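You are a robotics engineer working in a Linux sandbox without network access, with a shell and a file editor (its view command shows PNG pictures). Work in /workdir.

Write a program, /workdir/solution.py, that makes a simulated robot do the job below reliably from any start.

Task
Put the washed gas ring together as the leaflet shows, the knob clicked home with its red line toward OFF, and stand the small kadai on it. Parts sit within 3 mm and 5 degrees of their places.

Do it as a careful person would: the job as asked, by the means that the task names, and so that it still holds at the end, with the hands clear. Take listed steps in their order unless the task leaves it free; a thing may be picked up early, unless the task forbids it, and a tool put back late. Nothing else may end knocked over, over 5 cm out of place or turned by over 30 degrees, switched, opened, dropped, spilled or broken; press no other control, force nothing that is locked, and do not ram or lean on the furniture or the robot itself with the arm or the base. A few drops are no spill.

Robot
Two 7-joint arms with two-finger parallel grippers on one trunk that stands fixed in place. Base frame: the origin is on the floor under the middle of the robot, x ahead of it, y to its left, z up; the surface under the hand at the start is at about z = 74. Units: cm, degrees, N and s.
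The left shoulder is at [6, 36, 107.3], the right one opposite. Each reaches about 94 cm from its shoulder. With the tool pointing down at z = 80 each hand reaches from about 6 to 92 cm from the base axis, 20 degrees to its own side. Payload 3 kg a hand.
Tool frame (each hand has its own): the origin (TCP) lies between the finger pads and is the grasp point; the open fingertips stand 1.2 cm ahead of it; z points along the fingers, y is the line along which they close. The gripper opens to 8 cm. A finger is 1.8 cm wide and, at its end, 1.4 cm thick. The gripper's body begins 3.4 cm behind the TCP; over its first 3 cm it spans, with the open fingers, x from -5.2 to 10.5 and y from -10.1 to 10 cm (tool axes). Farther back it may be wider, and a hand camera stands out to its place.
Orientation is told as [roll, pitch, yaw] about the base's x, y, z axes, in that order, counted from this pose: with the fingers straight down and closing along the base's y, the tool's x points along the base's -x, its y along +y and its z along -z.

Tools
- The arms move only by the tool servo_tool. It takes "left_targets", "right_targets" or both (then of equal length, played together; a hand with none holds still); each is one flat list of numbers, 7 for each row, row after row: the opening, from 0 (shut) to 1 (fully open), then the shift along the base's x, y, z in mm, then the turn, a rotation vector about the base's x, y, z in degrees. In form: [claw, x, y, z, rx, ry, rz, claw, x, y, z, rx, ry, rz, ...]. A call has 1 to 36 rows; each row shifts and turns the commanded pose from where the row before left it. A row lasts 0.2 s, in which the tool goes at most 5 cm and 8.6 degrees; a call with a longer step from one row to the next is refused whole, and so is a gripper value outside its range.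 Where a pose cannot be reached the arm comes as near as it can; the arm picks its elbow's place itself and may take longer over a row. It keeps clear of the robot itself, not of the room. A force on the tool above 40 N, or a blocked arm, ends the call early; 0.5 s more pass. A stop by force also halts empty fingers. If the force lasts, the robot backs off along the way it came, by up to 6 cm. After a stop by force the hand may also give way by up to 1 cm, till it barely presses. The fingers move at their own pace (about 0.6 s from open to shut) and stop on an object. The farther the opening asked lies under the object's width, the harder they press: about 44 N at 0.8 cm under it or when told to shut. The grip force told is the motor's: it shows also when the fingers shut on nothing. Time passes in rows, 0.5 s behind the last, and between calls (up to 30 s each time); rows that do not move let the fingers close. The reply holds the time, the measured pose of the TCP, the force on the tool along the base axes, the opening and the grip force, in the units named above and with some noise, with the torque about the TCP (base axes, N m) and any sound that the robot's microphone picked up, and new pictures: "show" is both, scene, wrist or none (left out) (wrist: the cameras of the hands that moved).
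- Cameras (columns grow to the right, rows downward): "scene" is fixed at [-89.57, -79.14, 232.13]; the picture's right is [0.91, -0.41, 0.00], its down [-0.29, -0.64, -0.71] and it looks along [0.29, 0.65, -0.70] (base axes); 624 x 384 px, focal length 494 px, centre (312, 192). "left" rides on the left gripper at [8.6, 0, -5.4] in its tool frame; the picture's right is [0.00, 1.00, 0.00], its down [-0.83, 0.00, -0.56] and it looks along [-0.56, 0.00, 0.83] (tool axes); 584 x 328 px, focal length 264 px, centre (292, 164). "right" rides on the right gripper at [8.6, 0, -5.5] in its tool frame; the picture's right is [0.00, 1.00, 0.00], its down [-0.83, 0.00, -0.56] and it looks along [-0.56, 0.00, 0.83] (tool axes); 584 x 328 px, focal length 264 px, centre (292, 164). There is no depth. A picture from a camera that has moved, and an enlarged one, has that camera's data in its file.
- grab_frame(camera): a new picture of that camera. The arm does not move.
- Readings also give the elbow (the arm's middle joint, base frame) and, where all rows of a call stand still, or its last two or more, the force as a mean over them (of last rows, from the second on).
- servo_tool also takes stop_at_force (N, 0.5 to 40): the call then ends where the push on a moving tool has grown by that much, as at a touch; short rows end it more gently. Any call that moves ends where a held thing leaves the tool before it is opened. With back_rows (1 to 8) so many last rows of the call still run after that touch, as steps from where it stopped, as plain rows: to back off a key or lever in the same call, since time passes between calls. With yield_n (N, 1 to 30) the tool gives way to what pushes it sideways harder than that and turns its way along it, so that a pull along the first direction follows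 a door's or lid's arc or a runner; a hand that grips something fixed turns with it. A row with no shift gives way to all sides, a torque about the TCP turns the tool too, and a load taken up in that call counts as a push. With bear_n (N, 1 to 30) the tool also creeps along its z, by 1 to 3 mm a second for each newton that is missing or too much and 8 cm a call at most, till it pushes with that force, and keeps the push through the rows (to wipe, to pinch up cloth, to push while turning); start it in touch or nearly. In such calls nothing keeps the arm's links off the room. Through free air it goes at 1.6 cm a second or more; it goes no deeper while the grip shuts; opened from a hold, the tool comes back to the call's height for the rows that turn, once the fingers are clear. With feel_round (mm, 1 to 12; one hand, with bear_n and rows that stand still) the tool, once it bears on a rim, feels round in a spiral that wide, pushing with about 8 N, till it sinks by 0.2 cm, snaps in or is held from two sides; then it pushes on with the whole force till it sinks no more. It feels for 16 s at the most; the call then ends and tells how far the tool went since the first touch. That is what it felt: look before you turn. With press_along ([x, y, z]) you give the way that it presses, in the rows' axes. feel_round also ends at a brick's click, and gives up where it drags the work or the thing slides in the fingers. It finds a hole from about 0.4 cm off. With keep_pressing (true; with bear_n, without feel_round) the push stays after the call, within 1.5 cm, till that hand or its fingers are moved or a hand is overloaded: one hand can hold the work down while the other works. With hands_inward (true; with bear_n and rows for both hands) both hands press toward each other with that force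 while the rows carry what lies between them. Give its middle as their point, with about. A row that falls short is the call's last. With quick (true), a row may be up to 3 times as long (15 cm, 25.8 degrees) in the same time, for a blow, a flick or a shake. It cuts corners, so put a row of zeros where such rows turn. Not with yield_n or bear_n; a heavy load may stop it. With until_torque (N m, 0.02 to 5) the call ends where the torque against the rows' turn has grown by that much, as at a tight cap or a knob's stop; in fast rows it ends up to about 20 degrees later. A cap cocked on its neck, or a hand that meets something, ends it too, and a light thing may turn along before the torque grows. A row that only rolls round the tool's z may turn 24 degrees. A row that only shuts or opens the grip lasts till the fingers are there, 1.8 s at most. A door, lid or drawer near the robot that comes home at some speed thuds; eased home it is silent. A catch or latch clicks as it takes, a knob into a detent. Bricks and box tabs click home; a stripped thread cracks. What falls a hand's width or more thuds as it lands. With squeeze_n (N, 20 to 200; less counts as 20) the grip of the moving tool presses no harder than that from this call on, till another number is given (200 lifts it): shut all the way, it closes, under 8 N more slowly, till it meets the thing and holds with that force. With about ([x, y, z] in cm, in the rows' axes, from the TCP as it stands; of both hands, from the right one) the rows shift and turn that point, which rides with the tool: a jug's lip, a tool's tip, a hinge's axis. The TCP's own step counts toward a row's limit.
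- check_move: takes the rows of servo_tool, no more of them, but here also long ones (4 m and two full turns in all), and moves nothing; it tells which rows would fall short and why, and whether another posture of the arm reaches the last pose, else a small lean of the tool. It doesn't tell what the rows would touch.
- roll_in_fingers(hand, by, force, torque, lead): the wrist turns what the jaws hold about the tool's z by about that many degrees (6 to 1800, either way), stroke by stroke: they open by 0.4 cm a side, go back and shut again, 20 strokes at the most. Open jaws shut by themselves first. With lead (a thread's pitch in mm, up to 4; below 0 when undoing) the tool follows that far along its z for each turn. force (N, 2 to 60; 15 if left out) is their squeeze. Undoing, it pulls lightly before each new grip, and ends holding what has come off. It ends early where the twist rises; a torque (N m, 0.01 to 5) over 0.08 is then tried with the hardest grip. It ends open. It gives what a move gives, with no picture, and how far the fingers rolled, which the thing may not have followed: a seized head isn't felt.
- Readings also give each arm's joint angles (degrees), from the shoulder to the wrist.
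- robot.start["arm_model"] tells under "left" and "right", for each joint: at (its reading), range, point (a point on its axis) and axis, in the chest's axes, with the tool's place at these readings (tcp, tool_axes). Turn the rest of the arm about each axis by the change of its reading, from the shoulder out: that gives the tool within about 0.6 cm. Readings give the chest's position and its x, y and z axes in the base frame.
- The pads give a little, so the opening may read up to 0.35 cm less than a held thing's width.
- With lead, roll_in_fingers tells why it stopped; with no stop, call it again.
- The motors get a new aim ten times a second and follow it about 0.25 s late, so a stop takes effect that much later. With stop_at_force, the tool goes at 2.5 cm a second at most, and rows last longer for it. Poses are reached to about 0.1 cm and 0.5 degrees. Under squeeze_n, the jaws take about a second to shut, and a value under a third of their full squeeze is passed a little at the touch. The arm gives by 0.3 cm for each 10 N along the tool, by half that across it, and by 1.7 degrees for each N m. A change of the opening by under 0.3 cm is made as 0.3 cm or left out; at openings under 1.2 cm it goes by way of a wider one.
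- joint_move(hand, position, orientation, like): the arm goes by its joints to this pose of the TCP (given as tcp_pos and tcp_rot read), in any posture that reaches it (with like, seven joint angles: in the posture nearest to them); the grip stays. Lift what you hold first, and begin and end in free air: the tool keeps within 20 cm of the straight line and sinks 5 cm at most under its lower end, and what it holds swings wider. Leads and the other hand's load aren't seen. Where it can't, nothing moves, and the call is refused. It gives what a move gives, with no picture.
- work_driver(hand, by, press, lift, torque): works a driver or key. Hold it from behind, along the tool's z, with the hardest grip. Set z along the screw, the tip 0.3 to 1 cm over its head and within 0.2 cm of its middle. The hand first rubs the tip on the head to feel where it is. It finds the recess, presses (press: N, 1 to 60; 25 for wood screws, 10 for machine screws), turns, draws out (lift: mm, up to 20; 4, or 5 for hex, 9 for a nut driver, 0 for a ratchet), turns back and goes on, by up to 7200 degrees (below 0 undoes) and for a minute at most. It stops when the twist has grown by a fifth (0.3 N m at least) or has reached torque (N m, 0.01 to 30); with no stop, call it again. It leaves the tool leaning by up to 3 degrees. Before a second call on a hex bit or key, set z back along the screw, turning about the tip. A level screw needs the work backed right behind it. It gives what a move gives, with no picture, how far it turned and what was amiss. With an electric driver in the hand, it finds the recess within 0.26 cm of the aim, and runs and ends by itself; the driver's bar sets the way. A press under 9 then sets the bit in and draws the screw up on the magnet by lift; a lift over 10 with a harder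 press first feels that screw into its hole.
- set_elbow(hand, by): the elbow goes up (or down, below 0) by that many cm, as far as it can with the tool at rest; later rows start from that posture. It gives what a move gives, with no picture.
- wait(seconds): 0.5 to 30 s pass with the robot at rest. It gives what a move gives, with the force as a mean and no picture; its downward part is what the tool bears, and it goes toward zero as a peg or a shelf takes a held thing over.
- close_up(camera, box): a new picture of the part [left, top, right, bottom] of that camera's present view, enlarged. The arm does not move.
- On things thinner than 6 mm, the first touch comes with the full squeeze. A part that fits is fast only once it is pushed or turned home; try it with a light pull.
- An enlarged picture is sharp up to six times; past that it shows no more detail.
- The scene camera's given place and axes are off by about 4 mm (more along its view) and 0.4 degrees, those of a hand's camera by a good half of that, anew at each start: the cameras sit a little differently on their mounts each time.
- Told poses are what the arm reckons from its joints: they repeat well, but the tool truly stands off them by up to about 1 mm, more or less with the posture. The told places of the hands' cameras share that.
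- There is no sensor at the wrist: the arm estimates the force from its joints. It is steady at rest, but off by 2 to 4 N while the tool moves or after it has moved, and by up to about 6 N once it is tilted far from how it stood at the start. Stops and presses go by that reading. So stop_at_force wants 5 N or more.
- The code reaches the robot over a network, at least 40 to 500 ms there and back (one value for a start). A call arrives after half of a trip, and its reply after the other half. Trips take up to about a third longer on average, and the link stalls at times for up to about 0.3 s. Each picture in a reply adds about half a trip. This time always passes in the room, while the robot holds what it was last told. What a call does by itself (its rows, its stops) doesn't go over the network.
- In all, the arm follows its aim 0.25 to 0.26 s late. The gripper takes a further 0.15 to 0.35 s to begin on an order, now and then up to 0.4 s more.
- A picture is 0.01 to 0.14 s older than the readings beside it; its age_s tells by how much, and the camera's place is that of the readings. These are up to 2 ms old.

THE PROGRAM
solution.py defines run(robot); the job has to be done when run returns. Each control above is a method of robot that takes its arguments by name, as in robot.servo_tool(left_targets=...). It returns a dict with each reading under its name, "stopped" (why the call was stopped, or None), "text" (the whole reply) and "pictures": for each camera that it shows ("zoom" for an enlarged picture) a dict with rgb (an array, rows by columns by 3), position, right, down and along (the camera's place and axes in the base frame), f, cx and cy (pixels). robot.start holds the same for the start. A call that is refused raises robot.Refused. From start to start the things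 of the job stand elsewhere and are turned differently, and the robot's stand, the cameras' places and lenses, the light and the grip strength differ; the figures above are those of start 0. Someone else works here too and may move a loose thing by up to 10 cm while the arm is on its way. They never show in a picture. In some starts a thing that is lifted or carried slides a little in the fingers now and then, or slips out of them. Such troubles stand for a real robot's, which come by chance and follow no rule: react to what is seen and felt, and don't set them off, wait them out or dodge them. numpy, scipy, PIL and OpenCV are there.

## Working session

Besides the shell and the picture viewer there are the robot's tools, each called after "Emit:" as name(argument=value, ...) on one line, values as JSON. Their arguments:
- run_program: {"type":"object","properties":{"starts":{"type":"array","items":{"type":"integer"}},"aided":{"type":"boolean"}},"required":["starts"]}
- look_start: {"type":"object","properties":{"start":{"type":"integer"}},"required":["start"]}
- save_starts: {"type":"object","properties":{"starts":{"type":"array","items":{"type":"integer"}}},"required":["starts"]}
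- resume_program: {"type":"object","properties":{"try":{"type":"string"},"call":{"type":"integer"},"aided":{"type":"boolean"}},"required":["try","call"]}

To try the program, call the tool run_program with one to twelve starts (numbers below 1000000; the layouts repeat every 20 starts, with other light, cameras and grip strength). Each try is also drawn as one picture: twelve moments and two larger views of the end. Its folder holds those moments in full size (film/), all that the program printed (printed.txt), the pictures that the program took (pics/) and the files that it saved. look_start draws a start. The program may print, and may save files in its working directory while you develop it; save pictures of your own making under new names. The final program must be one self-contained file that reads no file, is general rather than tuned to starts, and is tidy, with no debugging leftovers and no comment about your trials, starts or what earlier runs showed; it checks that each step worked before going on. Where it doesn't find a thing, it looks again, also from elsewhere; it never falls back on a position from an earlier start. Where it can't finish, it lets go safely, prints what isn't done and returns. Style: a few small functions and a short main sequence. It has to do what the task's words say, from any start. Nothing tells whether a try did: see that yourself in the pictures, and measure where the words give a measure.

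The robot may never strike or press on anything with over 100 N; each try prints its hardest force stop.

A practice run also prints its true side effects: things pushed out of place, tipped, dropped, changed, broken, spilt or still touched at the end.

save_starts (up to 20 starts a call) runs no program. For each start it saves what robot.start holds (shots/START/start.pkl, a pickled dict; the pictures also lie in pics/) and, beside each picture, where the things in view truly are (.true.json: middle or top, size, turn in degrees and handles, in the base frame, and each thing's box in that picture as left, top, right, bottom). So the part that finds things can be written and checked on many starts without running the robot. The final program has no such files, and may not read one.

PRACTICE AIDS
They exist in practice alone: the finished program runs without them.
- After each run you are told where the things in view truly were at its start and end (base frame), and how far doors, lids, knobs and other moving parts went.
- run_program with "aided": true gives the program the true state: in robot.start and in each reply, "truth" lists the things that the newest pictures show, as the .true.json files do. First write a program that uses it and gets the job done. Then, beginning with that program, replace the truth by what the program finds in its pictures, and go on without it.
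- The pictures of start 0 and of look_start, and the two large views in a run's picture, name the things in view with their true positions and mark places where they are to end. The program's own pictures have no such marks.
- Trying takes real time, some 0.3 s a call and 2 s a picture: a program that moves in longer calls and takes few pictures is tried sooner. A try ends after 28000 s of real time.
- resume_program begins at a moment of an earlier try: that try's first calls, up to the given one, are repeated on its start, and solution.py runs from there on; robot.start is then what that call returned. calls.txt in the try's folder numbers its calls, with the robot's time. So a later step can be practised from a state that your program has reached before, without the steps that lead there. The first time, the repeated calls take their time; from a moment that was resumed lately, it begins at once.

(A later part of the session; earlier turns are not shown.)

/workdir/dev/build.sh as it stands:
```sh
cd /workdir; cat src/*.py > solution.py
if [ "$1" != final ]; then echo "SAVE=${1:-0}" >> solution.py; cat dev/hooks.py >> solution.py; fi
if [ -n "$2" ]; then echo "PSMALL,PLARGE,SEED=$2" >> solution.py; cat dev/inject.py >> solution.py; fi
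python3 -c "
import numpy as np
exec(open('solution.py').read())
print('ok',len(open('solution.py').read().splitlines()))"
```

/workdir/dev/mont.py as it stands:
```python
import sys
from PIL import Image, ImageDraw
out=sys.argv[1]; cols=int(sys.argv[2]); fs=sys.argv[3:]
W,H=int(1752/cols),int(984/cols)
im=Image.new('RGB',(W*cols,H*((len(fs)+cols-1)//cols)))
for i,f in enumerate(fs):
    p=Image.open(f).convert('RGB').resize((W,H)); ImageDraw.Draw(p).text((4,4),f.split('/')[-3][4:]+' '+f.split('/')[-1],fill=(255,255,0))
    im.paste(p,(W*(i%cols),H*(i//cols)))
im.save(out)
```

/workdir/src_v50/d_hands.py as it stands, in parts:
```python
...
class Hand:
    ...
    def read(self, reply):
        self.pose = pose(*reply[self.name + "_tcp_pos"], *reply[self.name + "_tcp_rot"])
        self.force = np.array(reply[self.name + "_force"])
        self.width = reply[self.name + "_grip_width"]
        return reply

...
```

Emit:
run_program(starts=[1312,1313,1314,1315,1316,1317,1318,1319,1320,1321,1322,1323])

```text
start 1312: the program ran to its end; ended at 430 s after 254 calls; force stops 0; side effects: none; picture: runs/056_start1312/film.png
truly, at the start (base frame, cm): single gas ring middle [55.8, 23.3, 78.2], turned -80.0 degrees; round drip tray middle [42.5, 59.8, 75.0], turned -92.0 degrees; grey burner base middle [47.9, 1.0, 75.5], turned -94.0 degrees; brass flame ring middle [40.5, -4.5, 75.0], turned -94.0 degrees; black burner top middle [47.1, -10.9, 75.1], turned -94.0 degrees; four prong pot rest middle [58.9, 50.3, 77.4], turned -92.0 degrees; small aluminium kadai middle [60.8, -8.7, 77.5], turned -94.0 degrees; black gas ring knob middle [45.8, -19.3, 75.6], turned 49.0 degrees; teal drying tray middle [52.8, -8.1, 74.6], turned -94.0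 degrees; yellow napkin middle [71.1, -35.9, 74.6], its own corners [[63.7, -35.8, 74.1], [53.4, -45.4, 74.2], [72.1, -29.7, 74.2], [90.5, -29.3, 74.9]], 54% lying open; gas ring leaflet middle [83.0, 23.0, 87.3], turned -90.0 degrees; blue drying tray middle [51.5, 54.2, 74.6], turned -92.0 degrees
truly, at the end (base frame, cm): single gas ring middle [55.8, 23.3, 78.2], turned -80.0 degrees; round drip tray middle [58.5, 23.9, 80.6], turned -105.0 degrees; brass flame ring middle [58.6, 23.8, 83.5], turned -81.0 degrees; four prong pot rest middle [58.6, 23.9, 83.0], turned -80.0 degrees; small aluminium kadai middle [58.6, 23.9, 89.1], turned -78.0 degrees; black gas ring knob middle [47.5, 14.2, 81.5], turned -79.0 degrees; blue drying tray middle [51.5, 54.2, 74.6], turned -92.0 degrees
the drip tray has been moved

start 1313: the program ran to its end; ended at 368 s after 259 calls; force stops 0; side effects: none; picture: runs/056_start1313/film.png
truly, at the start (base frame, cm): single gas ring middle [56.1, 27.8, 78.2], turned -85.0 degrees; round drip tray middle [41.8, 62.4, 75.0], turned -86.0 degrees; grey burner base middle [47.1, 6.5, 75.5], turned -91.0 degrees; brass flame ring middle [40.0, 0.6, 75.0], turned -91.0 degrees; black burner top middle [46.9, -5.5, 75.1], turned -91.0 degrees; four prong pot rest middle [59.2, 54.9, 77.4], turned -86.0 degrees; small aluminium kadai middle [60.4, -2.6, 77.5], turned -91.0 degrees; black gas ring knob middle [37.9, -13.4, 75.6], turned 179.0 degrees; teal drying tray middle [52.4, -2.4, 74.6], turned -91.0 degrees; blue drying tray middle [51.4, 57.9, 74.6], turned -86.0 degrees; gas ring leaflet middle [82.9, 31.3, 87.3], turned -88.0 degrees
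truly, at the end (base frame, cm): single gas ring middle [56.1, 27.8, 78.2], turned -85.0 degrees; round drip tray middle [58.9, 28.0, 80.6], turned -76.0 degrees; four prong pot rest middle [58.9, 28.1, 83.0], turned -85.0 degrees; small aluminium kadai middle [58.8, 28.1, 89.1], turned -84.0 degrees; black gas ring knob middle [47.0, 19.5, 81.5], turned -85.0 degrees; blue drying tray middle [51.4, 57.9, 74.6], turned -86.0 degrees
the part has slipped out of the fingers

start 1314: the program ran to its end; ended at 372 s after 240 calls; force stops 0; side effects: none; picture: runs/056_start1314/film.png
truly, at the start (base frame, cm): single gas ring middle [43.6, 8.5, 78.2], turned -88.0 degrees; round drip tray middle [37.4, 43.7, 75.0], turned -90.0 degrees; grey burner base middle [42.0, -11.9, 75.5], turned -88.0 degrees; brass flame ring middle [35.3, -18.2, 75.0], turned -88.0 degrees; black burner top middle [42.5, -23.9, 75.1], turned -88.0 degrees; four prong pot rest middle [54.2, 34.9, 77.4], turned -90.0 degrees; small aluminium kadai middle [55.9, -20.1, 77.5], turned -88.0 degrees; black gas ring knob middle [37.1, -39.3, 75.2], turned 36.0 degrees; gas ring leaflet middle [77.9, 13.0, 87.3], turned -90.0 degrees; yellow napkin middle [66.1, -50.9, 74.6], its own corners [[58.7, -50.8, 74.1], [48.4, -60.4, 74.2], [67.1, -44.7, 74.2], [85.5, -44.3, 74.9]], 54% lying open; teal drying tray middle [47.9, -20.5, 74.6], turned -88.0 degrees; blue drying tray middle [46.6, 38.5, 74.6], turned -90.0 degrees
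truly, at the end (base frame, cm): single gas ring middle [43.6, 8.5, 78.2], turned -88.0 degrees; round drip tray middle [46.4, 8.5, 80.6], turned -91.0 degrees; grey burner base middle [46.4, 8.6, 82.3], turned -87.0 degrees; brass flame ring middle [46.4, 8.6, 83.5], turned -86.0 degrees; black burner top middle [46.4, 8.6, 84.2], turned -87.0 degrees; four prong pot rest middle [46.3, 8.6, 83.0], turned -88.0 degrees; small aluminium kadai middle [46.4, 8.7, 89.1], turned -88.0 degrees; black gas ring knob middle [34.1, 0.6, 81.5], turned -87.0 degrees; blue drying tray middle [46.6, 38.5, 74.6], turned -90.0 degrees

start 1315: the program ran to its end; ended at 369 s after 234 calls; force stops 0; side effects: none; picture: runs/056_start1315/film.png
truly, at the start (base frame, cm): single gas ring middle [60.1, 24.1, 78.2], turned -91.0 degrees; round drip tray middle [53.8, 62.5, 75.0], turned -91.0 degrees; grey burner base middle [52.3, 3.8, 75.5], turned -144.0 degrees; brass flame ring middle [49.5, -4.2, 75.0], turned -90.0 degrees; black burner top middle [56.5, -10.2, 75.1], turned -90.0 degrees; four prong pot rest middle [70.3, 53.3, 77.4], turned -91.0 degrees; small aluminium kadai middle [70.0, -7.0, 77.5], turned -90.0 degrees; black gas ring knob middle [54.8, -24.4, 75.2], turned -60.0 degrees; teal drying tray middle [62.0, -7.0, 74.6], turned -90.0 degrees; blue drying tray middle [62.8, 57.1, 74.6], turned -91.0 degrees; yellow napkin middle [81.1, -35.9, 74.6], its own corners [[73.7, -35.8, 74.1], [63.4, -45.4, 74.2], [82.1, -29.7, 74.2], [100.5, -29.3, 74.9]], 54% lying open; gas ring leaflet middle [92.7, 23.5, 87.3], turned -90.0 degrees
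truly, at the end (base frame, cm): single gas ring middle [60.1, 24.1, 78.2], turned -91.0 degrees; round drip tray middle [62.9, 24.1, 80.6], turned -92.0 degrees; grey burner base middle [62.9, 24.1, 82.3], turned -147.0 degrees; four prong pot rest middle [62.8, 24.2, 83.0], turned -91.0 degrees; small aluminium kadai middle [62.8, 24.0, 89.1], turned -90.0 degrees; black gas ring knob middle [50.2, 16.7, 81.5], turned -91.0 degrees

start 1316: the program ran to its end; ended at 316 s after 227 calls; force stops 0; side effects: none; picture: runs/056_start1316/film.png
truly, at the start (base frame, cm): single gas ring middle [48.2, 23.2, 78.2], turned -82.0 degrees; round drip tray middle [36.8, 62.7, 75.0], turned -91.0 degrees; grey burner base middle [41.1, 1.0, 75.5], turned -88.0 degrees; brass flame ring middle [33.8, 1.4, 75.0], turned 94.0 degrees; black burner top middle [41.6, -10.9, 75.1], turned -88.0 degrees; four prong pot rest middle [53.5, 53.7, 77.4], turned -91.0 degrees; small aluminium kadai middle [55.0, -7.2, 77.5], turned -88.0 degrees; black gas ring knob middle [37.6, -19.3, 75.6], turned 44.0 degrees; gas ring leaflet middle [78.3, 21.0, 87.3], turned -88.0 degrees; teal drying tray middle [47.0, -7.5, 74.6], turned -88.0 degrees; yellow napkin middle [66.1, -35.9, 74.6], its own corners [[58.7, -35.8, 74.1], [48.4, -45.4, 74.2], [67.1, -29.7, 74.2], [85.5, -29.3, 74.9]], 54% lying open; blue drying tray middle [45.9, 57.4, 74.6], turned -91.0 degrees
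truly, at the end (base frame, cm): single gas ring middle [48.2, 23.2, 78.2], turned -82.0 degrees; round drip tray middle [51.0, 23.5, 80.6], turned -84.0 degrees; brass flame ring middle [51.0, 23.5, 83.5], turned 101.0 degrees; four prong pot rest middle [51.0, 23.6, 83.0], turned -82.0 degrees; small aluminium kadai middle [51.0, 23.6, 89.1], turned -82.0 degrees; black gas ring knob middle [39.5, 14.4, 81.5], turned -82.0 degrees; blue drying tray middle [45.9, 57.4, 74.6], turned -91.0 degrees

start 1317: the program ran to its end; ended at 436 s after 268 calls; force stops 0; side effects: none; picture: runs/056_start1317/film.png
truly, at the start (base frame, cm): single gas ring middle [47.0, 12.0, 78.2], turned -84.0 degrees; round drip tray middle [36.7, 46.8, 75.0], turned -86.0 degrees; grey burner base middle [41.2, -8.5, 75.5], turned -89.0 degrees; brass flame ring middle [33.5, -6.7, 75.0], turned 80.0 degrees; black burner top middle [34.2, -15.4, 75.1], turned 4.0 degrees; four prong pot rest middle [54.0, 39.1, 77.4], turned -86.0 degrees; small aluminium kadai middle [54.8, -17.0, 77.5], turned -89.0 degrees; black gas ring knob middle [44.1, -33.0, 75.2], turned -38.0 degrees; gas ring leaflet middle [78.3, 14.7, 87.3], turned -86.0 degrees; teal drying tray middle [46.8, -17.1, 74.6], turned -89.0 degrees; blue drying tray middle [46.2, 42.2, 74.6], turned -86.0 degrees
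truly, at the end (base frame, cm): single gas ring middle [47.0, 12.0, 78.2], turned -84.0 degrees; round drip tray middle [49.8, 12.3, 80.6], turned -82.0 degrees; grey burner base middle [49.8, 12.2, 82.3], turned -85.0 degrees; brass flame ring middle [49.8, 12.2, 83.5], turned 84.0 degrees; black burner top middle [49.7, 12.2, 84.2], turned 12.0 degrees; four prong pot rest middle [49.8, 12.1, 83.0], turned -84.0 degrees; small aluminium kadai middle [49.8, 12.2, 89.1], turned -84.0 degrees; black gas ring knob middle [38.1, 3.5, 81.5], turned -87.0 degrees; blue drying tray middle [46.2, 42.2, 74.6], turned -86.0 degrees
the drip tray has been moved

start 1318: the program ran to its end; ended at 302 s after 226 calls; force stops 0; side effects: none; picture: runs/056_start1318/film.png
truly, at the start (base frame, cm): single gas ring middle [48.9, 27.0, 78.2], turned -90.0 degrees; round drip tray middle [37.5, 66.0, 75.0], turned -91.0 degrees; grey burner base middle [35.0, 8.9, 75.5], turned -31.0 degrees; brass flame ring middle [34.5, 0.8, 75.0], turned -90.0 degrees; black burner top middle [41.5, -5.2, 75.1], turned -90.0 degrees; four prong pot rest middle [54.1, 56.8, 77.4], turned -91.0 degrees; small aluminium kadai middle [55.0, -2.0, 77.5], turned -90.0 degrees; black gas ring knob middle [45.0, -19.4, 75.2], turned 137.0 degrees; teal drying tray middle [47.0, -2.0, 74.6], turned -90.0 degrees; gas ring leaflet middle [77.2, 27.9, 87.3], turned -88.0 degrees; blue drying tray middle [46.6, 60.6, 74.6], turned -91.0 degrees
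truly, at the end (base frame, cm): single gas ring middle [48.9, 27.0, 78.2], turned -90.0 degrees; round drip tray middle [51.7, 27.0, 80.6], turned -93.0 degrees; grey burner base middle [51.7, 27.1, 82.3], turned -32.0 degrees; brass flame ring middle [51.8, 27.0, 83.5], turned -90.0 degrees; black burner top middle [51.7, 27.0, 84.2], turned -88.0 degrees; four prong pot rest middle [51.6, 27.1, 83.0], turned -90.0 degrees; small aluminium kadai middle [51.7, 27.1, 89.1], turned -90.0 degrees; black gas ring knob middle [39.1, 19.5, 81.5], turned -90.0 degrees; blue drying tray middle [46.6, 60.6, 74.6], turned -91.0 degrees

start 1319: the program ran to its end; ended at 410 s after 236 calls; force stops 0; side effects: none; picture: runs/056_start1319/film.png
truly, at the start (base frame, cm): single gas ring middle [53.5, 23.4, 78.2], turned -86.0 degrees; round drip tray middle [42.2, 59.0, 75.0], turned -93.0 degrees; grey burner base middle [40.9, 3.1, 75.5], turned 80.0 degrees; brass flame ring middle [39.5, -4.2, 75.0], turned -90.0 degrees; black burner top middle [46.5, -10.2, 75.1], turned -90.0 degrees; four prong pot rest middle [58.5, 49.3, 77.4], turned -93.0 degrees; small aluminium kadai middle [59.6, -2.8, 77.5], turned -90.0 degrees; black gas ring knob middle [34.4, -24.1, 75.2], turned -32.0 degrees; blue drying tray middle [51.1, 53.3, 74.6], turned -93.0 degrees; gas ring leaflet middle [82.9, 26.0, 87.3], turned -86.0 degrees; teal drying tray middle [52.0, -7.0, 74.6], turned -90.0 degrees
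truly, at the end (base frame, cm): single gas ring middle [53.5, 23.4, 78.2], turned -86.0 degrees; round drip tray middle [56.2, 23.6, 80.6], turned -90.0 degrees; four prong pot rest middle [56.3, 23.7, 83.0], turned -86.0 degrees; small aluminium kadai middle [56.4, 23.6, 89.1], turned -85.0 degrees; black gas ring knob middle [44.3, 15.2, 81.5], turned -85.0 degrees; blue drying tray middle [51.1, 53.3, 74.6], turned -93.0 degrees

start 1320: the program ran to its end; ended at 337 s after 226 calls; force stops 0; side effects: none; picture: runs/056_start1320/film.png
truly, at the start (base frame, cm): single gas ring middle [50.4, 29.3, 78.2], turned -90.0 degrees; round drip tray middle [37.3, 65.9, 75.0], turned -90.0 degrees; grey burner base middle [41.3, 7.5, 75.5], turned -90.0 degrees; brass flame ring middle [34.3, 1.5, 75.0], turned -90.0 degrees; black burner top middle [41.4, -4.5, 75.1], turned -90.0 degrees; four prong pot rest middle [54.1, 57.2, 77.4], turned -90.0 degrees; small aluminium kadai middle [54.9, -1.3, 77.5], turned -90.0 degrees; black gas ring knob middle [30.5, -18.4, 75.2], turned -154.0 degrees; blue drying tray middle [46.5, 60.8, 74.6], turned -90.0 degrees; teal drying tray middle [46.9, -1.3, 74.6], turned -90.0 degrees; gas ring leaflet middle [77.7, 32.4, 87.3], turned -94.0 degrees
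truly, at the end (base frame, cm): single gas ring middle [50.4, 29.3, 78.2], turned -90.0 degrees; round drip tray middle [53.2, 29.3, 80.6], turned -92.0 degrees; four prong pot rest middle [53.2, 29.3, 83.0], turned -91.0 degrees; small aluminium kadai middle [53.2, 29.3, 89.1], turned -90.0 degrees; black gas ring knob middle [40.6, 21.8, 81.5], turned -90.0 degrees; blue drying tray middle [46.5, 60.8, 74.6], turned -90.0 degrees

start 1321: the program ran to its end; ended at 306 s after 230 calls; force stops 0; side effects: none; picture: runs/056_start1321/film.png
truly, at the start (base frame, cm): single gas ring middle [52.9, 17.3, 78.2], turned 92.0 degrees; round drip tray middle [35.8, 53.9, 75.0], turned -91.0 degrees; grey burner base middle [40.6, -2.6, 75.5], turned 111.0 degrees; brass flame ring middle [34.9, -10.8, 75.0], turned -88.0 degrees; black burner top middle [42.1, -16.6, 75.1], turned -88.0 degrees; four prong pot rest middle [52.5, 44.9, 77.4], turned -91.0 degrees; small aluminium kadai middle [55.9, -9.6, 77.5], turned -90.0 degrees; teal drying tray middle [47.5, -13.2, 74.6], turned -88.0 degrees; gas ring leaflet middle [78.0, 18.0, 87.3], turned -90.0 degrees; blue drying tray middle [45.0, 48.6, 74.6], turned -91.0 degrees; yellow napkin middle [66.1, -41.0, 74.6], its own corners [[58.6, -40.8, 74.1], [48.4, -50.4, 74.2], [67.1, -34.8, 74.2], [85.5, -34.3, 74.9]], 54% lying open
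truly, at the end (base frame, cm): single gas ring middle [52.9, 17.2, 78.2], turned 92.0 degrees; round drip tray middle [50.0, 17.2, 80.6], turned -86.0 degrees; four prong pot rest middle [50.1, 17.2, 83.0], turned -88.0 degrees; small aluminium kadai middle [50.1, 17.1, 89.1], turned -88.0 degrees; blue drying tray middle [45.0, 48.6, 74.6], turned -91.0 degrees

start 1322: the program ran to its end; ended at 497 s after 300 calls; force stops 0; side effects: none; picture: runs/056_start1322/film.png
truly, at the start (base frame, cm): single gas ring middle [66.6, 18.1, 78.2], turned -80.0 degrees; round drip tray middle [54.3, 56.8, 75.0], turned -90.0 degrees; grey burner base middle [56.5, -3.2, 75.5], turned -90.0 degrees; brass flame ring middle [48.6, -10.6, 75.0], turned 6.0 degrees; black burner top middle [56.5, -15.2, 75.1], turned -90.0 degrees; four prong pot rest middle [71.1, 47.9, 77.4], turned -90.0 degrees; small aluminium kadai middle [70.0, -12.0, 77.5], turned -90.0 degrees; black gas ring knob middle [62.4, -28.8, 75.2], turned -171.0 degrees; gas ring leaflet middle [93.0, 18.0, 87.3], turned -90.0 degrees; blue drying tray middle [63.5, 51.6, 74.6], turned -90.0 degrees; teal drying tray middle [62.0, -12.0, 74.6], turned -90.0 degrees
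truly, at the end (base frame, cm): single gas ring middle [66.6, 18.1, 78.2], turned -80.0 degrees; round drip tray middle [69.3, 18.6, 80.6], turned -74.0 degrees; grey burner base middle [69.4, 18.6, 82.3], turned -78.0 degrees; brass flame ring middle [69.3, 18.6, 83.5], turned 22.0 degrees; black burner top middle [69.3, 18.7, 84.2], turned -88.0 degrees; four prong pot rest middle [69.4, 18.7, 83.0], turned -80.0 degrees; small aluminium kadai middle [69.3, 18.7, 89.1], turned -81.0 degrees; black gas ring knob middle [58.3, 8.9, 81.5], turned -79.0 degrees
the part has slipped out of the fingers
the burner top has been moved

start 1323: the program ran to its end; ended at 379 s after 267 calls; force stops 0; side effects: none; picture: runs/056_start1323/film.png
truly, at the start (base frame, cm): single gas ring middle [53.4, 12.6, 78.2], turned -100.0 degrees; round drip tray middle [41.9, 51.2, 75.0], turned -88.0 degrees; grey burner base middle [44.9, -7.7, 75.5], turned -17.0 degrees; brass flame ring middle [38.8, -16.2, 75.0], turned 180.0 degrees; black burner top middle [46.1, -21.6, 75.1], turned -94.0 degrees; four prong pot rest middle [60.2, 51.1, 77.4], turned -95.0 degrees; small aluminium kadai middle [59.8, -19.5, 77.5], turned -94.0 degrees; black gas ring knob middle [46.8, -28.3, 75.6], turned -90.0 degrees; gas ring leaflet middle [82.7, 13.0, 87.3], turned -90.0 degrees; teal drying tray middle [51.8, -18.9, 74.6], turned -94.0 degrees; yellow napkin middle [71.1, -45.9, 74.6], its own corners [[63.7, -45.8, 74.1], [53.4, -55.4, 74.2], [72.1, -39.7, 74.2], [90.5, -39.3, 74.9]], 54% lying open
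truly, at the end (base frame, cm): single gas ring middle [53.4, 12.6, 78.2], turned -100.0 degrees; round drip tray middle [56.1, 12.0, 80.6], turned -97.0 degrees; grey burner base middle [56.1, 12.1, 82.3], turned 4.0 degrees; brass flame ring middle [56.1, 12.1, 83.5], turned 176.0 degrees; black burner top middle [56.1, 12.0, 84.2], turned -107.0 degrees; four prong pot rest middle [56.1, 12.1, 83.0], turned -101.0 degrees; small aluminium kadai middle [56.1, 12.1, 89.1], turned -101.0 degrees; black gas ring knob middle [42.4, 6.8, 81.5], turned -99.0 degrees; blue drying tray middle [51.3, 46.2, 74.6], turned -88.0 degrees
the part has slipped out of the fingers
```

```bash
cd /workdir; cat dev/ends.sh; sh dev/ends.sh 056 17 dev/m1.png 4; python3 dev/stack.py 056; cat dev/stack.py
```

```text
# ends.sh RUN index out : one picture per try, counted from the end
fs=""; for d in runs/$1_*; do fs="$fs $d/pics/$(ls $d/pics | grep png | tail -$2 | head -1)"; done; python3 dev/mont.py $3 ${4:-3} $fs
# crop of the burner in each try's look after the pot rest is set (last look that has the burner large in view before the knob)
import glob,json,numpy as np,sys
from PIL import Image, ImageDraw
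B={0:(53.2,29.3),1:(50.1,17.2),2:(69.4,18.6),3:(56.2,12.1),4:(48.9,12.9),5:(45.7,28.4),6:(47.7,12.3),7:(69.2,7.5),8:(53.6,14.3),9:(57.5,15.6),10:(56.8,23.2),11:(42.7,12.7),12:(58.6,23.8),13:(58.9,28.1),14:(46.4,8.6),15:(62.9,24.1),16:(51,23.6),17:(49.8,12.3),18:(51.7,27.1),19:(56.3,23.6)}
ds=sorted(glob.glob('runs/'+sys.argv[1]+'_*'))
im=Image.new('RGB',(292*6,292*2))
for i,d in enumerate(ds):
    n=int(d.split('start')[1]); P=np.array([*B[n%20],83.3]); c=[]
    for j in sorted(glob.glob(d+'/pics/*.json')):
        if 'zoom' in j or 'scene' in j: continue
        k=json.load(open(j)); v=P-k['position']; z=v@k['along']
        u,w=k['cx']+k['f']*(v@k['right'])/z,k['cy']+k['f']*(v@k['down'])/z
        if z>0 and 60<u<524 and 40<w<230 and 93<k['position'][2]<100.5 and np.hypot(*v[:2])<17: c.append((j,u,w,k['f']*5/z))
    j,u,w,r=c[-1]
    p=Image.open(j[:-4]+'png').convert('RGB').crop((u-r,w-r,u+r,w+r)).resize((292,292),Image.LANCZOS)
    ImageDraw.Draw(p).text((4,4),'%d %s'%(n,j.split('/')[-1][:3]),fill=(255,255,0)); im.paste(p,(292*(i%6),292*(i//6)))
im.save('dev/m2.png')
```

View /workdir/dev/m1.png

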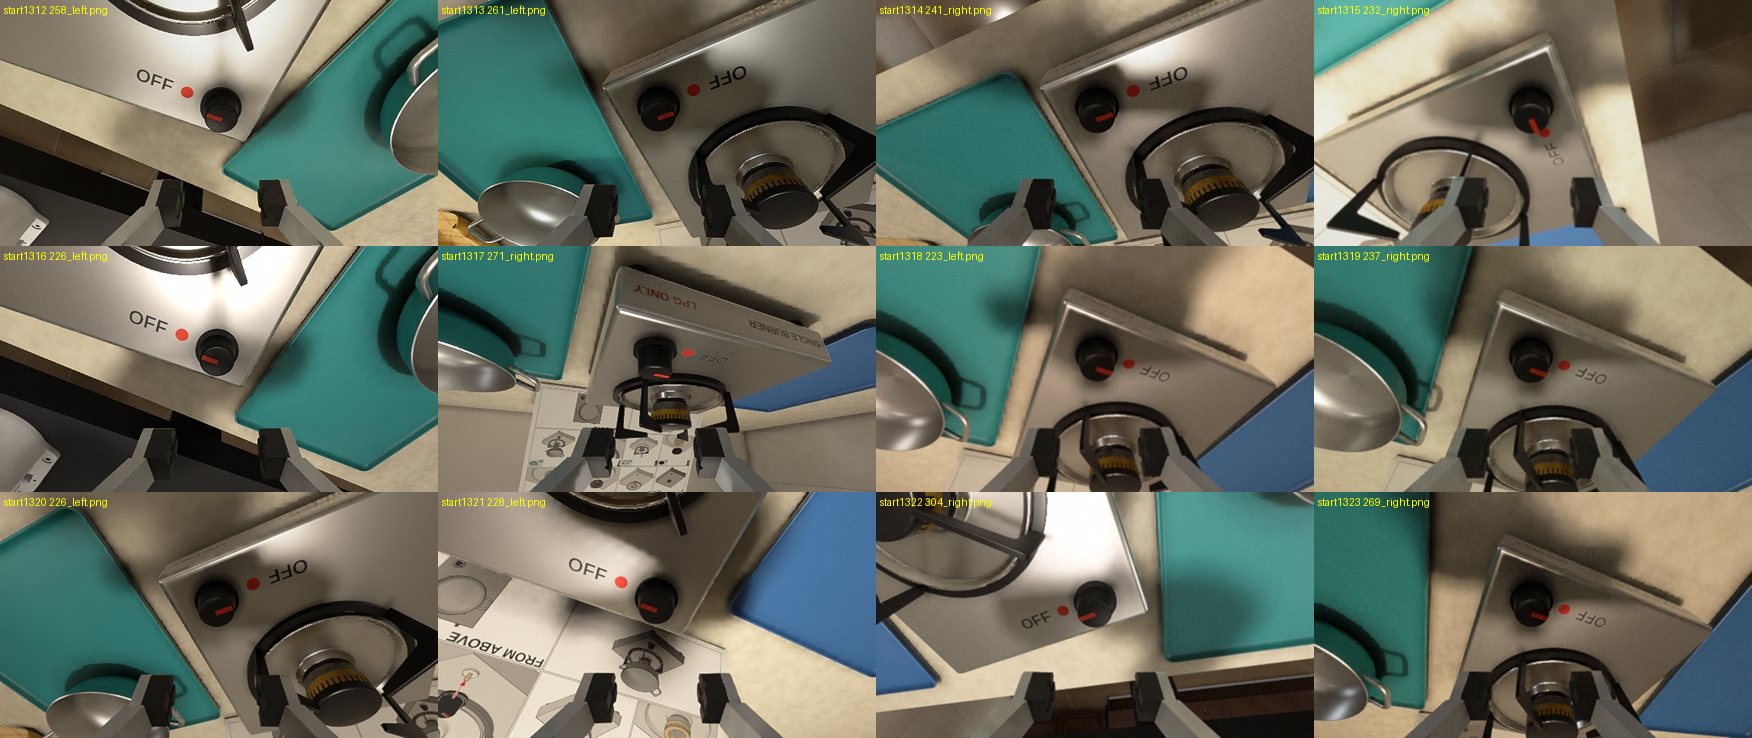

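View /workdir/dev/m2.png

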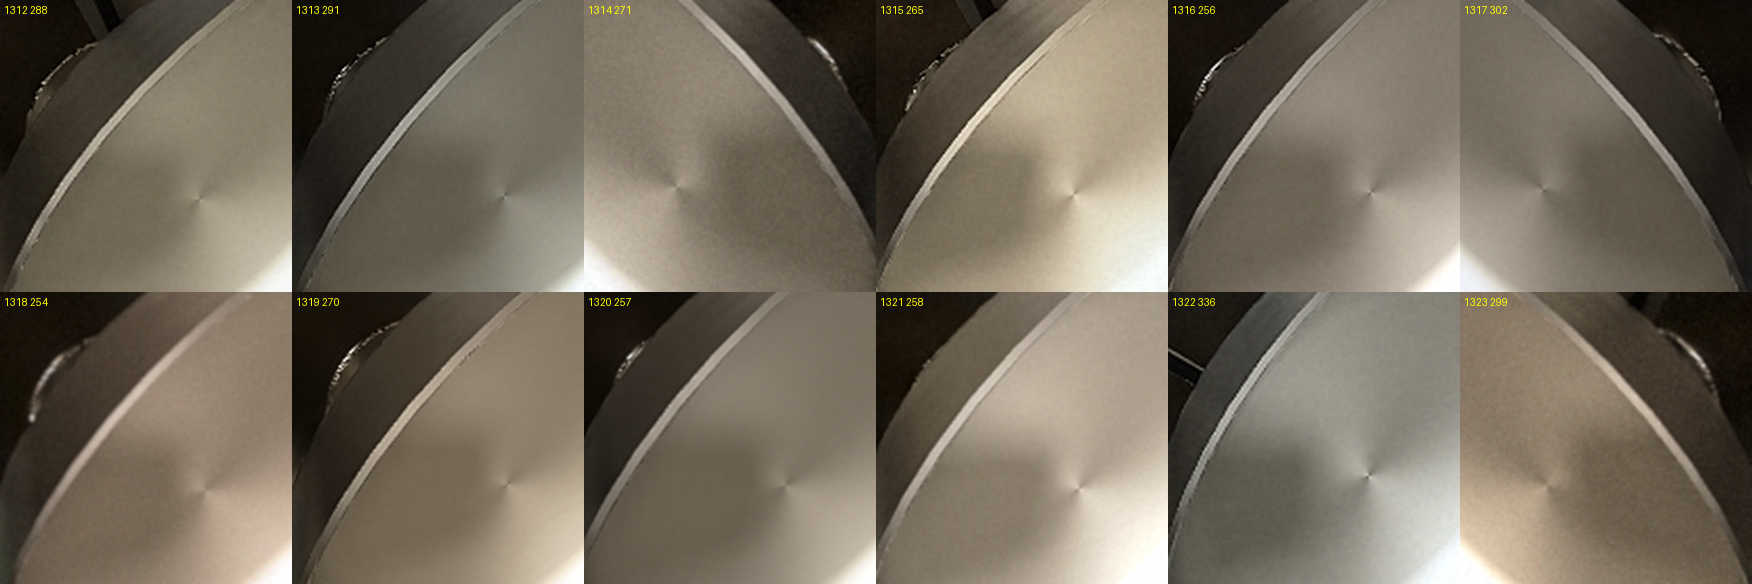

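```bash
cd /workdir; python3 - <<'E'
s=open('/workdir/dev/stack.py').read()
s=s.replace("for j in sorted(glob.glob(d+'/pics/*.json')):","for j in sorted(glob.glob(d+'/pics/*.json'))[:-12]:")
open('/workdir/dev/stack.py','w').write(s)
E
python3 dev/stack.py 056; sh dev/build.sh 1
```

```text
ok 1323
```

View /workdir/dev/m2.png

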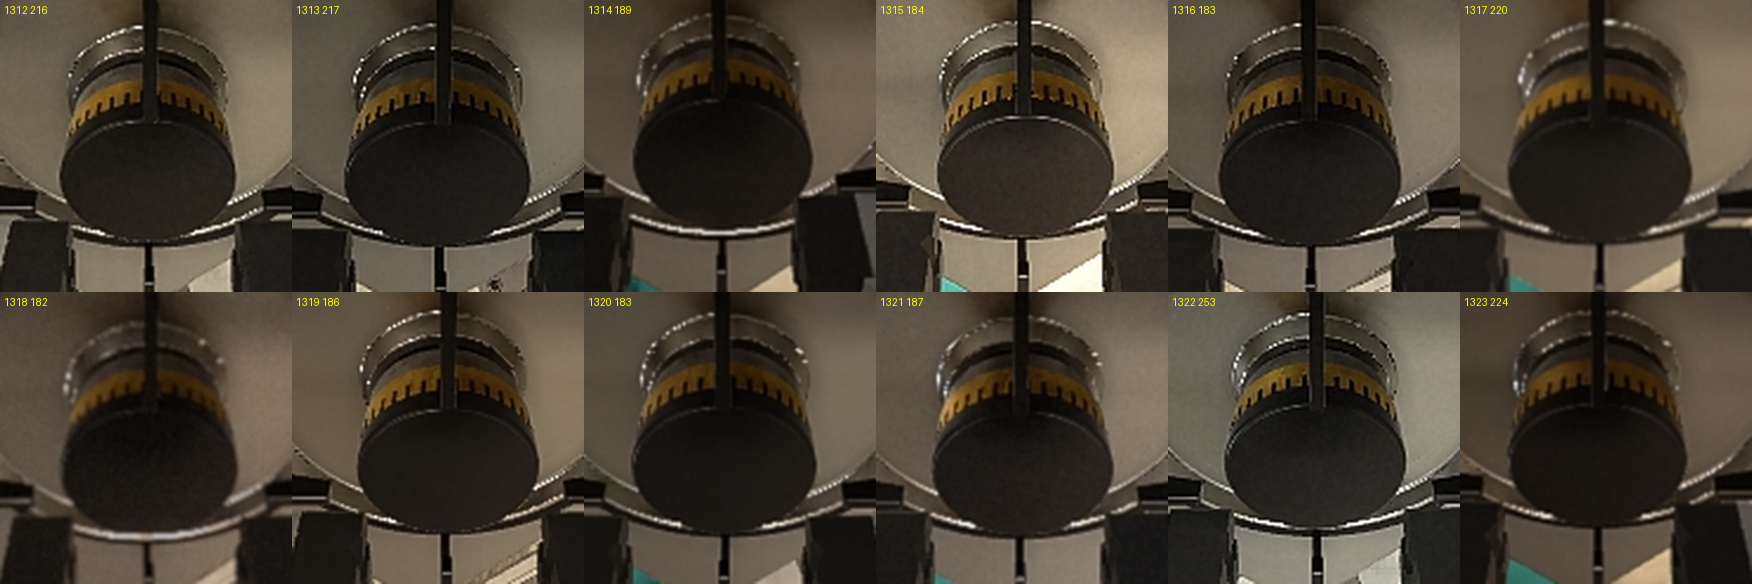

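Emit:
run_program(starts=[1317,17], aided=true)

```text
start 1317: the program ran to its end; ended at 385 s after 238 calls; force stops 0; side effects: none; picture: runs/057_start1317/film.png
truly, at the start (base frame, cm): single gas ring middle [47.0, 12.0, 78.2], turned -84.0 degrees; round drip tray middle [36.7, 46.8, 75.0], turned -86.0 degrees; grey burner base middle [41.2, -8.5, 75.5], turned -89.0 degrees; brass flame ring middle [33.5, -6.7, 75.0], turned 80.0 degrees; black burner top middle [34.2, -15.4, 75.1], turned 4.0 degrees; four prong pot rest middle [54.0, 39.1, 77.4], turned -86.0 degrees; small aluminium kadai middle [54.8, -17.0, 77.5], turned -89.0 degrees; black gas ring knob middle [44.1, -33.0, 75.2], turned -38.0 degrees; gas ring leaflet middle [78.3, 14.7, 87.3], turned -86.0 degrees; teal drying tray middle [46.8, -17.1, 74.6], turned -89.0 degrees; blue drying tray middle [46.2, 42.2, 74.6], turned -86.0 degrees
truly, at the end (base frame, cm): single gas ring middle [47.0, 12.0, 78.2], turned -84.0 degrees; round drip tray middle [49.8, 12.3, 80.6], turned -83.0 degrees; grey burner base middle [49.8, 12.3, 82.3], turned -81.0 degrees; brass flame ring middle [49.9, 12.3, 83.5], turned 89.0 degrees; black burner top middle [49.9, 12.2, 84.2], turned 13.0 degrees; four prong pot rest middle [49.7, 12.2, 83.0], turned -84.0 degrees; small aluminium kadai middle [49.9, 12.2, 89.1], turned -83.0 degrees; black gas ring knob middle [38.1, 3.5, 81.5], turned -81.0 degrees; blue drying tray middle [46.2, 42.2, 74.6], turned -86.0 degrees
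6]
 374.6 #234    see l o050 kadai score 0.66 vis 0.48 [49.88 12.22 86.03 | -0.0 -0.0 6.5]  err [-0.02  0.02  0.03] yaw -0.5 truetilt 0
 378.3 #237    see l o051 kadai score 0.59 vis 0.80 [49.83 12.27 86.08 | 0.0 0.0 6.7]  err [-0.07  0.07  0.08] yaw -0.3 truetilt 0
 378.3 #237 SEATED kadai [-0.01 0.05 0.11 | 0.0 0.0 0.6] TRUE [ 0.12 -0.11  0.  ] yaw 1 tilt 0
 384.7 #238 END cpu 30

start 17: the program ran to its end; ended at 340 s after 239 calls; force stops 0; side effects: none; picture: runs/057_start17/film.png
truly, at the start (base frame, cm): single gas ring middle [47.0, 12.0, 78.2], turned -84.0 degrees; grey burner base middle [41.2, -8.5, 75.5], turned -89.0 degrees; black burner top middle [34.2, -15.4, 75.1], turned 4.0 degrees; four prong pot rest middle [54.0, 39.1, 77.4], turned -86.0 degrees; small aluminium kadai middle [54.8, -17.0, 77.5], turned -89.0 degrees; black gas ring knob middle [44.1, -33.0, 75.2], turned -38.0 degrees; teal drying tray middle [46.8, -17.1, 74.6], turned -89.0 degrees; yellow napkin middle [66.1, -45.9, 74.6], its own corners [[58.7, -45.8, 74.1], [48.4, -55.4, 74.2], [67.1, -39.7, 74.2], [85.5, -39.3, 74.9]], 54% lying open; gas ring leaflet middle [78.3, 14.7, 87.3], turned -86.0 degrees; blue drying tray middle [46.2, 42.2, 74.6], turned -86.0 degrees
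truly, at the end (base frame, cm): single gas ring middle [47.0, 12.0, 78.2], turned -84.0 degrees; round drip tray middle [49.8, 12.3, 80.6], turned -77.0 degrees; grey burner base middle [49.8, 12.3, 82.3], turned -83.0 degrees; brass flame ring middle [49.8, 12.4, 83.5], turned 89.0 degrees; black burner top middle [49.8, 12.5, 84.2], turned 8.0 degrees; four prong pot rest middle [49.7, 12.3, 83.0], turned -85.0 degrees; small aluminium kadai middle [49.8, 12.3, 89.1], turned -85.0 degrees; black gas ring knob middle [38.1, 3.5, 81.5], turned -83.0 degrees; blue drying tray middle [46.2, 42.2, 74.6], turned -86.0 degrees
1.2]
 329.1 #235    see r o051 kadai score 0.61 vis 0.51 [49.78 12.33 85.97 | 0.0 0.0 5.6]  err [-0.02  0.03 -0.03] yaw 0.6 truetilt 0
 332.2 #238    see r o052 kadai score 0.53 vis 0.83 [49.74 12.34 86.02 | 0.0 0.0 5.6]  err [-0.06  0.04  0.02] yaw 0.6 truetilt 0
 332.2 #238 SEATED kadai [-0.05 0.00 0.04 | 0.0 0.0 -0.5] TRUE [ 0.03 -0.    0.  ] yaw -1 tilt 0
 339.9 #239 END cpu 32
```

```bash
cd /workdir; for s in 1317 17; do grep -E "stove score" runs/057_start$s/printed.txt | cut -c1-150; sed -n '/grip knob/,/SEATED knob/p' runs/057_start$s/printed.txt | cut -c1-170; echo; done
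```

```text
  45.9 #26    see l o005 stove score 0.60 vis 0.62 [37.72 6.77 79.98 | -0.0 0.0 6.1]  err [ 0.03 -0.03 -0.02] yaw 0.1 truetilt 0
 100.1 #58    see r o012 stove score 0.67 vis 0.72 [37.80 6.64 79.97 | -0.0 0.0 6.1]  err [ 0.11 -0.16 -0.03] yaw 0.1 truetilt 0
 144.5 #88    see r o019 stove score 0.62 vis 0.77 [37.79 6.66 79.96 | -0.0 0.0 6.1]  err [ 0.09 -0.14 -0.04] yaw 0.1 truetilt 0
 189.0 #118    see r o026 stove score 0.59 vis 0.64 [37.79 6.71 79.95 | -0.0 0.0 6.1]  err [ 0.09 -0.09 -0.05] yaw 0.1 truetilt 0
 238.6 #149    see l o033 stove score 0.47 vis 0.66 [37.72 6.80 79.95 | -0.0 0.0 5.8]  err [ 0.03 -0.   -0.05] yaw -0.2 truetilt 0
 291.0 #181    see r o040 stove score 0.47 vis 0.44 [37.55 6.63 79.96 | -0.0 0.0 6.3]  err [-0.14 -0.17 -0.04] yaw 0.3 truetilt 0
 360.3 #224    see l o048 stove score 0.49 vis 0.40 [37.69 6.75 79.94 | -0.0 0.0 6.3]  err [ 0.   -0.05 -0.06] yaw 0.3 truetilt 0
 262.2 #163 grip knob right [43.81 -33.53 76.19 | 0.0 -30.0 69.9] seat [38.12 3.41 80.27 | 0.0 0.0 96.1] lean 30 z 2.19 clear 0.2
 269.3 #167    see r o036 knob score 0.52 vis 0.74 [44.12 -33.03 73.94 | 0.0 0.0 139.2]  err [ 0.02 -0.03 -0.06] yaw -2.8 truetilt 0
 273.3 #170    see r o037 knob score 0.49 vis 0.73 [44.14 -33.00 73.95 | 0.0 0.0 140.0]  err [ 0.04  0.   -0.05] yaw -2.0 truetilt 0
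 280.1 #172    open 0 w 2.73 F [2.4 1.2 2. ]
 282.4 #175    see r o038 knob score 0.48 vis 0.59 [44.12 -33.02 75.93 | 0.3 -0.0 139.2]  err [ 0.02 -0.02 -0.07] yaw -2.8 truetilt 0
 291.0 #180    see r o039 knob score 0.50 vis 0.59 [34.55 1.47 87.21 | 0.7 0.3 96.3]  err [-0.05 -0.13  0.01] yaw -2.7 truetilt 1
 291.0 #181    see r o040 stove score 0.47 vis 0.44 [37.55 6.63 79.96 | -0.0 0.0 6.3]  err [-0.14 -0.17 -0.04] yaw 0.3 truetilt 0
 291.0 #182    SPINDLE o041 [38.08  3.43] [ 0.04 -0.08]
 294.9 #185    see r o042 knob score 0.47 vis 0.60 [38.15 3.51 83.40 | 0.2 -0.4 96.2]  err [ 0.05  0.01 -0.1 ] yaw -2.8 truetilt 1
 308.7 #195    ! servo_tool  snap
 308.7 #195    row [37.54  3.13 82.46] [ 4.6  1.3 15.9] 2.73
 312.1 #197    open 4.2 w 4.22 F [ 0.7 -1.3  1.9]
 315.9 #201    see r o043 knob score 0.55 vis 0.74 [38.11 3.41 80.27 | 0.0 0.0 96.0]  err [ 0.01 -0.09 -0.03] yaw -3.0 truetilt 0
 315.9 #201 SEATED knob [-0.03 -0.02 0.02 | 0.0 0.0 -0.3] TRUE [-0.02 -0.06  0.  ] yaw 3 tilt 0

  40.2 #25    see l o005 stove score 0.59 vis 0.70 [37.75 6.78 79.99 | -0.0 0.0 5.9]  err [ 0.06 -0.01 -0.01] yaw -0.1 truetilt 0
  89.2 #57    see r o012 stove score 0.59 vis 0.72 [37.70 6.85 79.99 | -0.0 0.0 6.0]  err [ 0.01  0.05 -0.01] yaw -0.0 truetilt 0
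 128.6 #87    see r o019 stove score 0.52 vis 0.77 [37.71 6.85 79.98 | -0.0 0.0 6.3]  err [ 0.01  0.05 -0.02] yaw 0.3 truetilt 0
 168.0 #117    see r o026 stove score 0.50 vis 0.64 [37.79 6.84 79.98 | -0.0 0.0 6.8]  err [ 0.09  0.04 -0.02] yaw 0.8 truetilt 0
 212.6 #148    see l o033 stove score 0.46 vis 0.65 [37.76 6.77 79.98 | -0.0 0.0 6.9]  err [ 0.07 -0.02 -0.02] yaw 0.9 truetilt 0
 266.9 #186    see r o041 stove score 0.48 vis 0.34 [37.74 6.81 79.98 | -0.0 0.0 6.4]  err [ 0.05  0.01 -0.02] yaw 0.4 truetilt 0
 316.7 #225    see r o049 stove score 0.42 vis 0.24 [37.60 6.90 79.98 | -0.0 0.0 5.9]  err [-0.09  0.1  -0.02] yaw -0.1 truetilt 0
 233.5 #162 grip knob right [44.24 -33.27 76.31 | 0.0 -15.0 110.1] seat [38.07 3.55 80.28 | 0.0 0.0 96.1] lean 15 z 2.31 clear 0.1
 241.0 #166    see r o036 knob score 0.52 vis 0.74 [44.14 -32.95 74.01 | -0.0 -0.0 141.3]  err [0.04 0.05 0.01] yaw -0.7 truetilt 0
 241.0 #167 grip knob right [44.05 -33.25 76.32 | -0.0 -15.0 73.8] seat [38.07 3.55 80.28 | 0.0 0.0 96.1] lean 15 z 2.31 clear 0.1
 247.8 #172    see r o037 knob score 0.48 vis 0.73 [44.18 -32.99 74.06 | -0.0 -0.0 142.2]  err [0.08 0.01 0.06] yaw 0.2 truetilt 0
 251.0 #175    see r o038 knob score 0.51 vis 0.73 [44.15 -33.02 74.01 | -0.0 -0.0 143.6]  err [ 0.05 -0.02  0.01] yaw 1.6 truetilt 0
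 257.2 #177    open 0 w 2.74 F [ 0.4  0.3 -1.2]
 259.3 #180    see r o039 knob score 0.43 vis 0.63 [44.19 -32.96 75.95 | -0.5 0.2 141.9]  err [ 0.09  0.04 -0.05] yaw -0.1 truetilt 0
 259.3 #180    held [-0.26 -0.01 -2.43 | 13.5 6.1 68.0] was [-0.30 -0.00 -2.31 | 13.9 5.7 68.2] w 2.74
 266.9 #185    see r o040 knob score 0.43 vis 0.62 [36.33 2.47 87.93 | 0.1 -0.7 96.3]  err [0.03 0.07 0.03] yaw -0.7 truetilt 1
 266.9 #186    see r o041 stove score 0.48 vis 0.34 [37.74 6.81 79.98 | -0.0 0.0 6.4]  err [ 0.05  0.01 -0.02] yaw 0.4 truetilt 0
 266.9 #187    SPINDLE o042 [38.15  3.55] [0.11 0.03]
 270.1 #190    see r o043 knob score 0.49 vis 0.62 [38.15 3.63 83.52 | 0.0 0.3 96.5]  err [0.05 0.13 0.02] yaw -0.5 truetilt 1
 282.9 #201    ! servo_tool  snap
 282.9 #201    row [37.82  3.37 82.68] [-1.3 -6.3 18.8] 2.74
 285.6 #203    open 4.2 w 4.22 F [ 0.1 -0.8  0.2]
 289.2 #207    see r o044 knob score 0.51 vis 0.73 [38.08 3.49 80.38 | -0.0 -0.0 97.4]  err [-0.02 -0.01  0.08] yaw 0.4 truetilt 0
 289.2 #207 SEATED knob [-0.05 0.08 0.10 | -0.0 -0.0 1.0] TRUE [-0.02 -0.06  0.  ] yaw 1 tilt 0
```

```bash
cd /workdir; python3 - <<'E'
from PIL import Image
import glob
d='/workdir/runs/057_start1317/'
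fs=[glob.glob(d+n+'*.jpg')[0] for n in ('o036','o037','o039','o043')]
M=Image.new('RGB',(2*730,2*410))
for k,f in enumerate(fs): M.paste(Image.open(f).resize((730,410)),((k%2)*730,(k//2)*410))
M.save('/workdir/dev/m1.png')
E
grep -h "grip knob" runs/0[3-5]*/printed.txt | grep -oE "lean [0-9]+" | sort | uniq -c; grep -E "see . o[0-9]+ knob" runs/03[7]_*/printed.txt runs/04[89]_*/printed.txt runs/055_*/printed.txt | grep -oE "\] yaw [-0-9.]+ truetilt" | awk '{print $3}' | python3 -c "
import sys,numpy as np
a=np.array([float(x) for x in sys.stdin]); print(len(a),a.std(),np.percentile(abs(a),[50,90,99,100]))"
```

```text
     92 lean 0
      4 lean 10
      6 lean 105
      4 lean 15
      2 lean 180
      1 lean 30
      3 lean 90
192 0.9239859306288165 [0.5 1.7 2.6 2.9]
```

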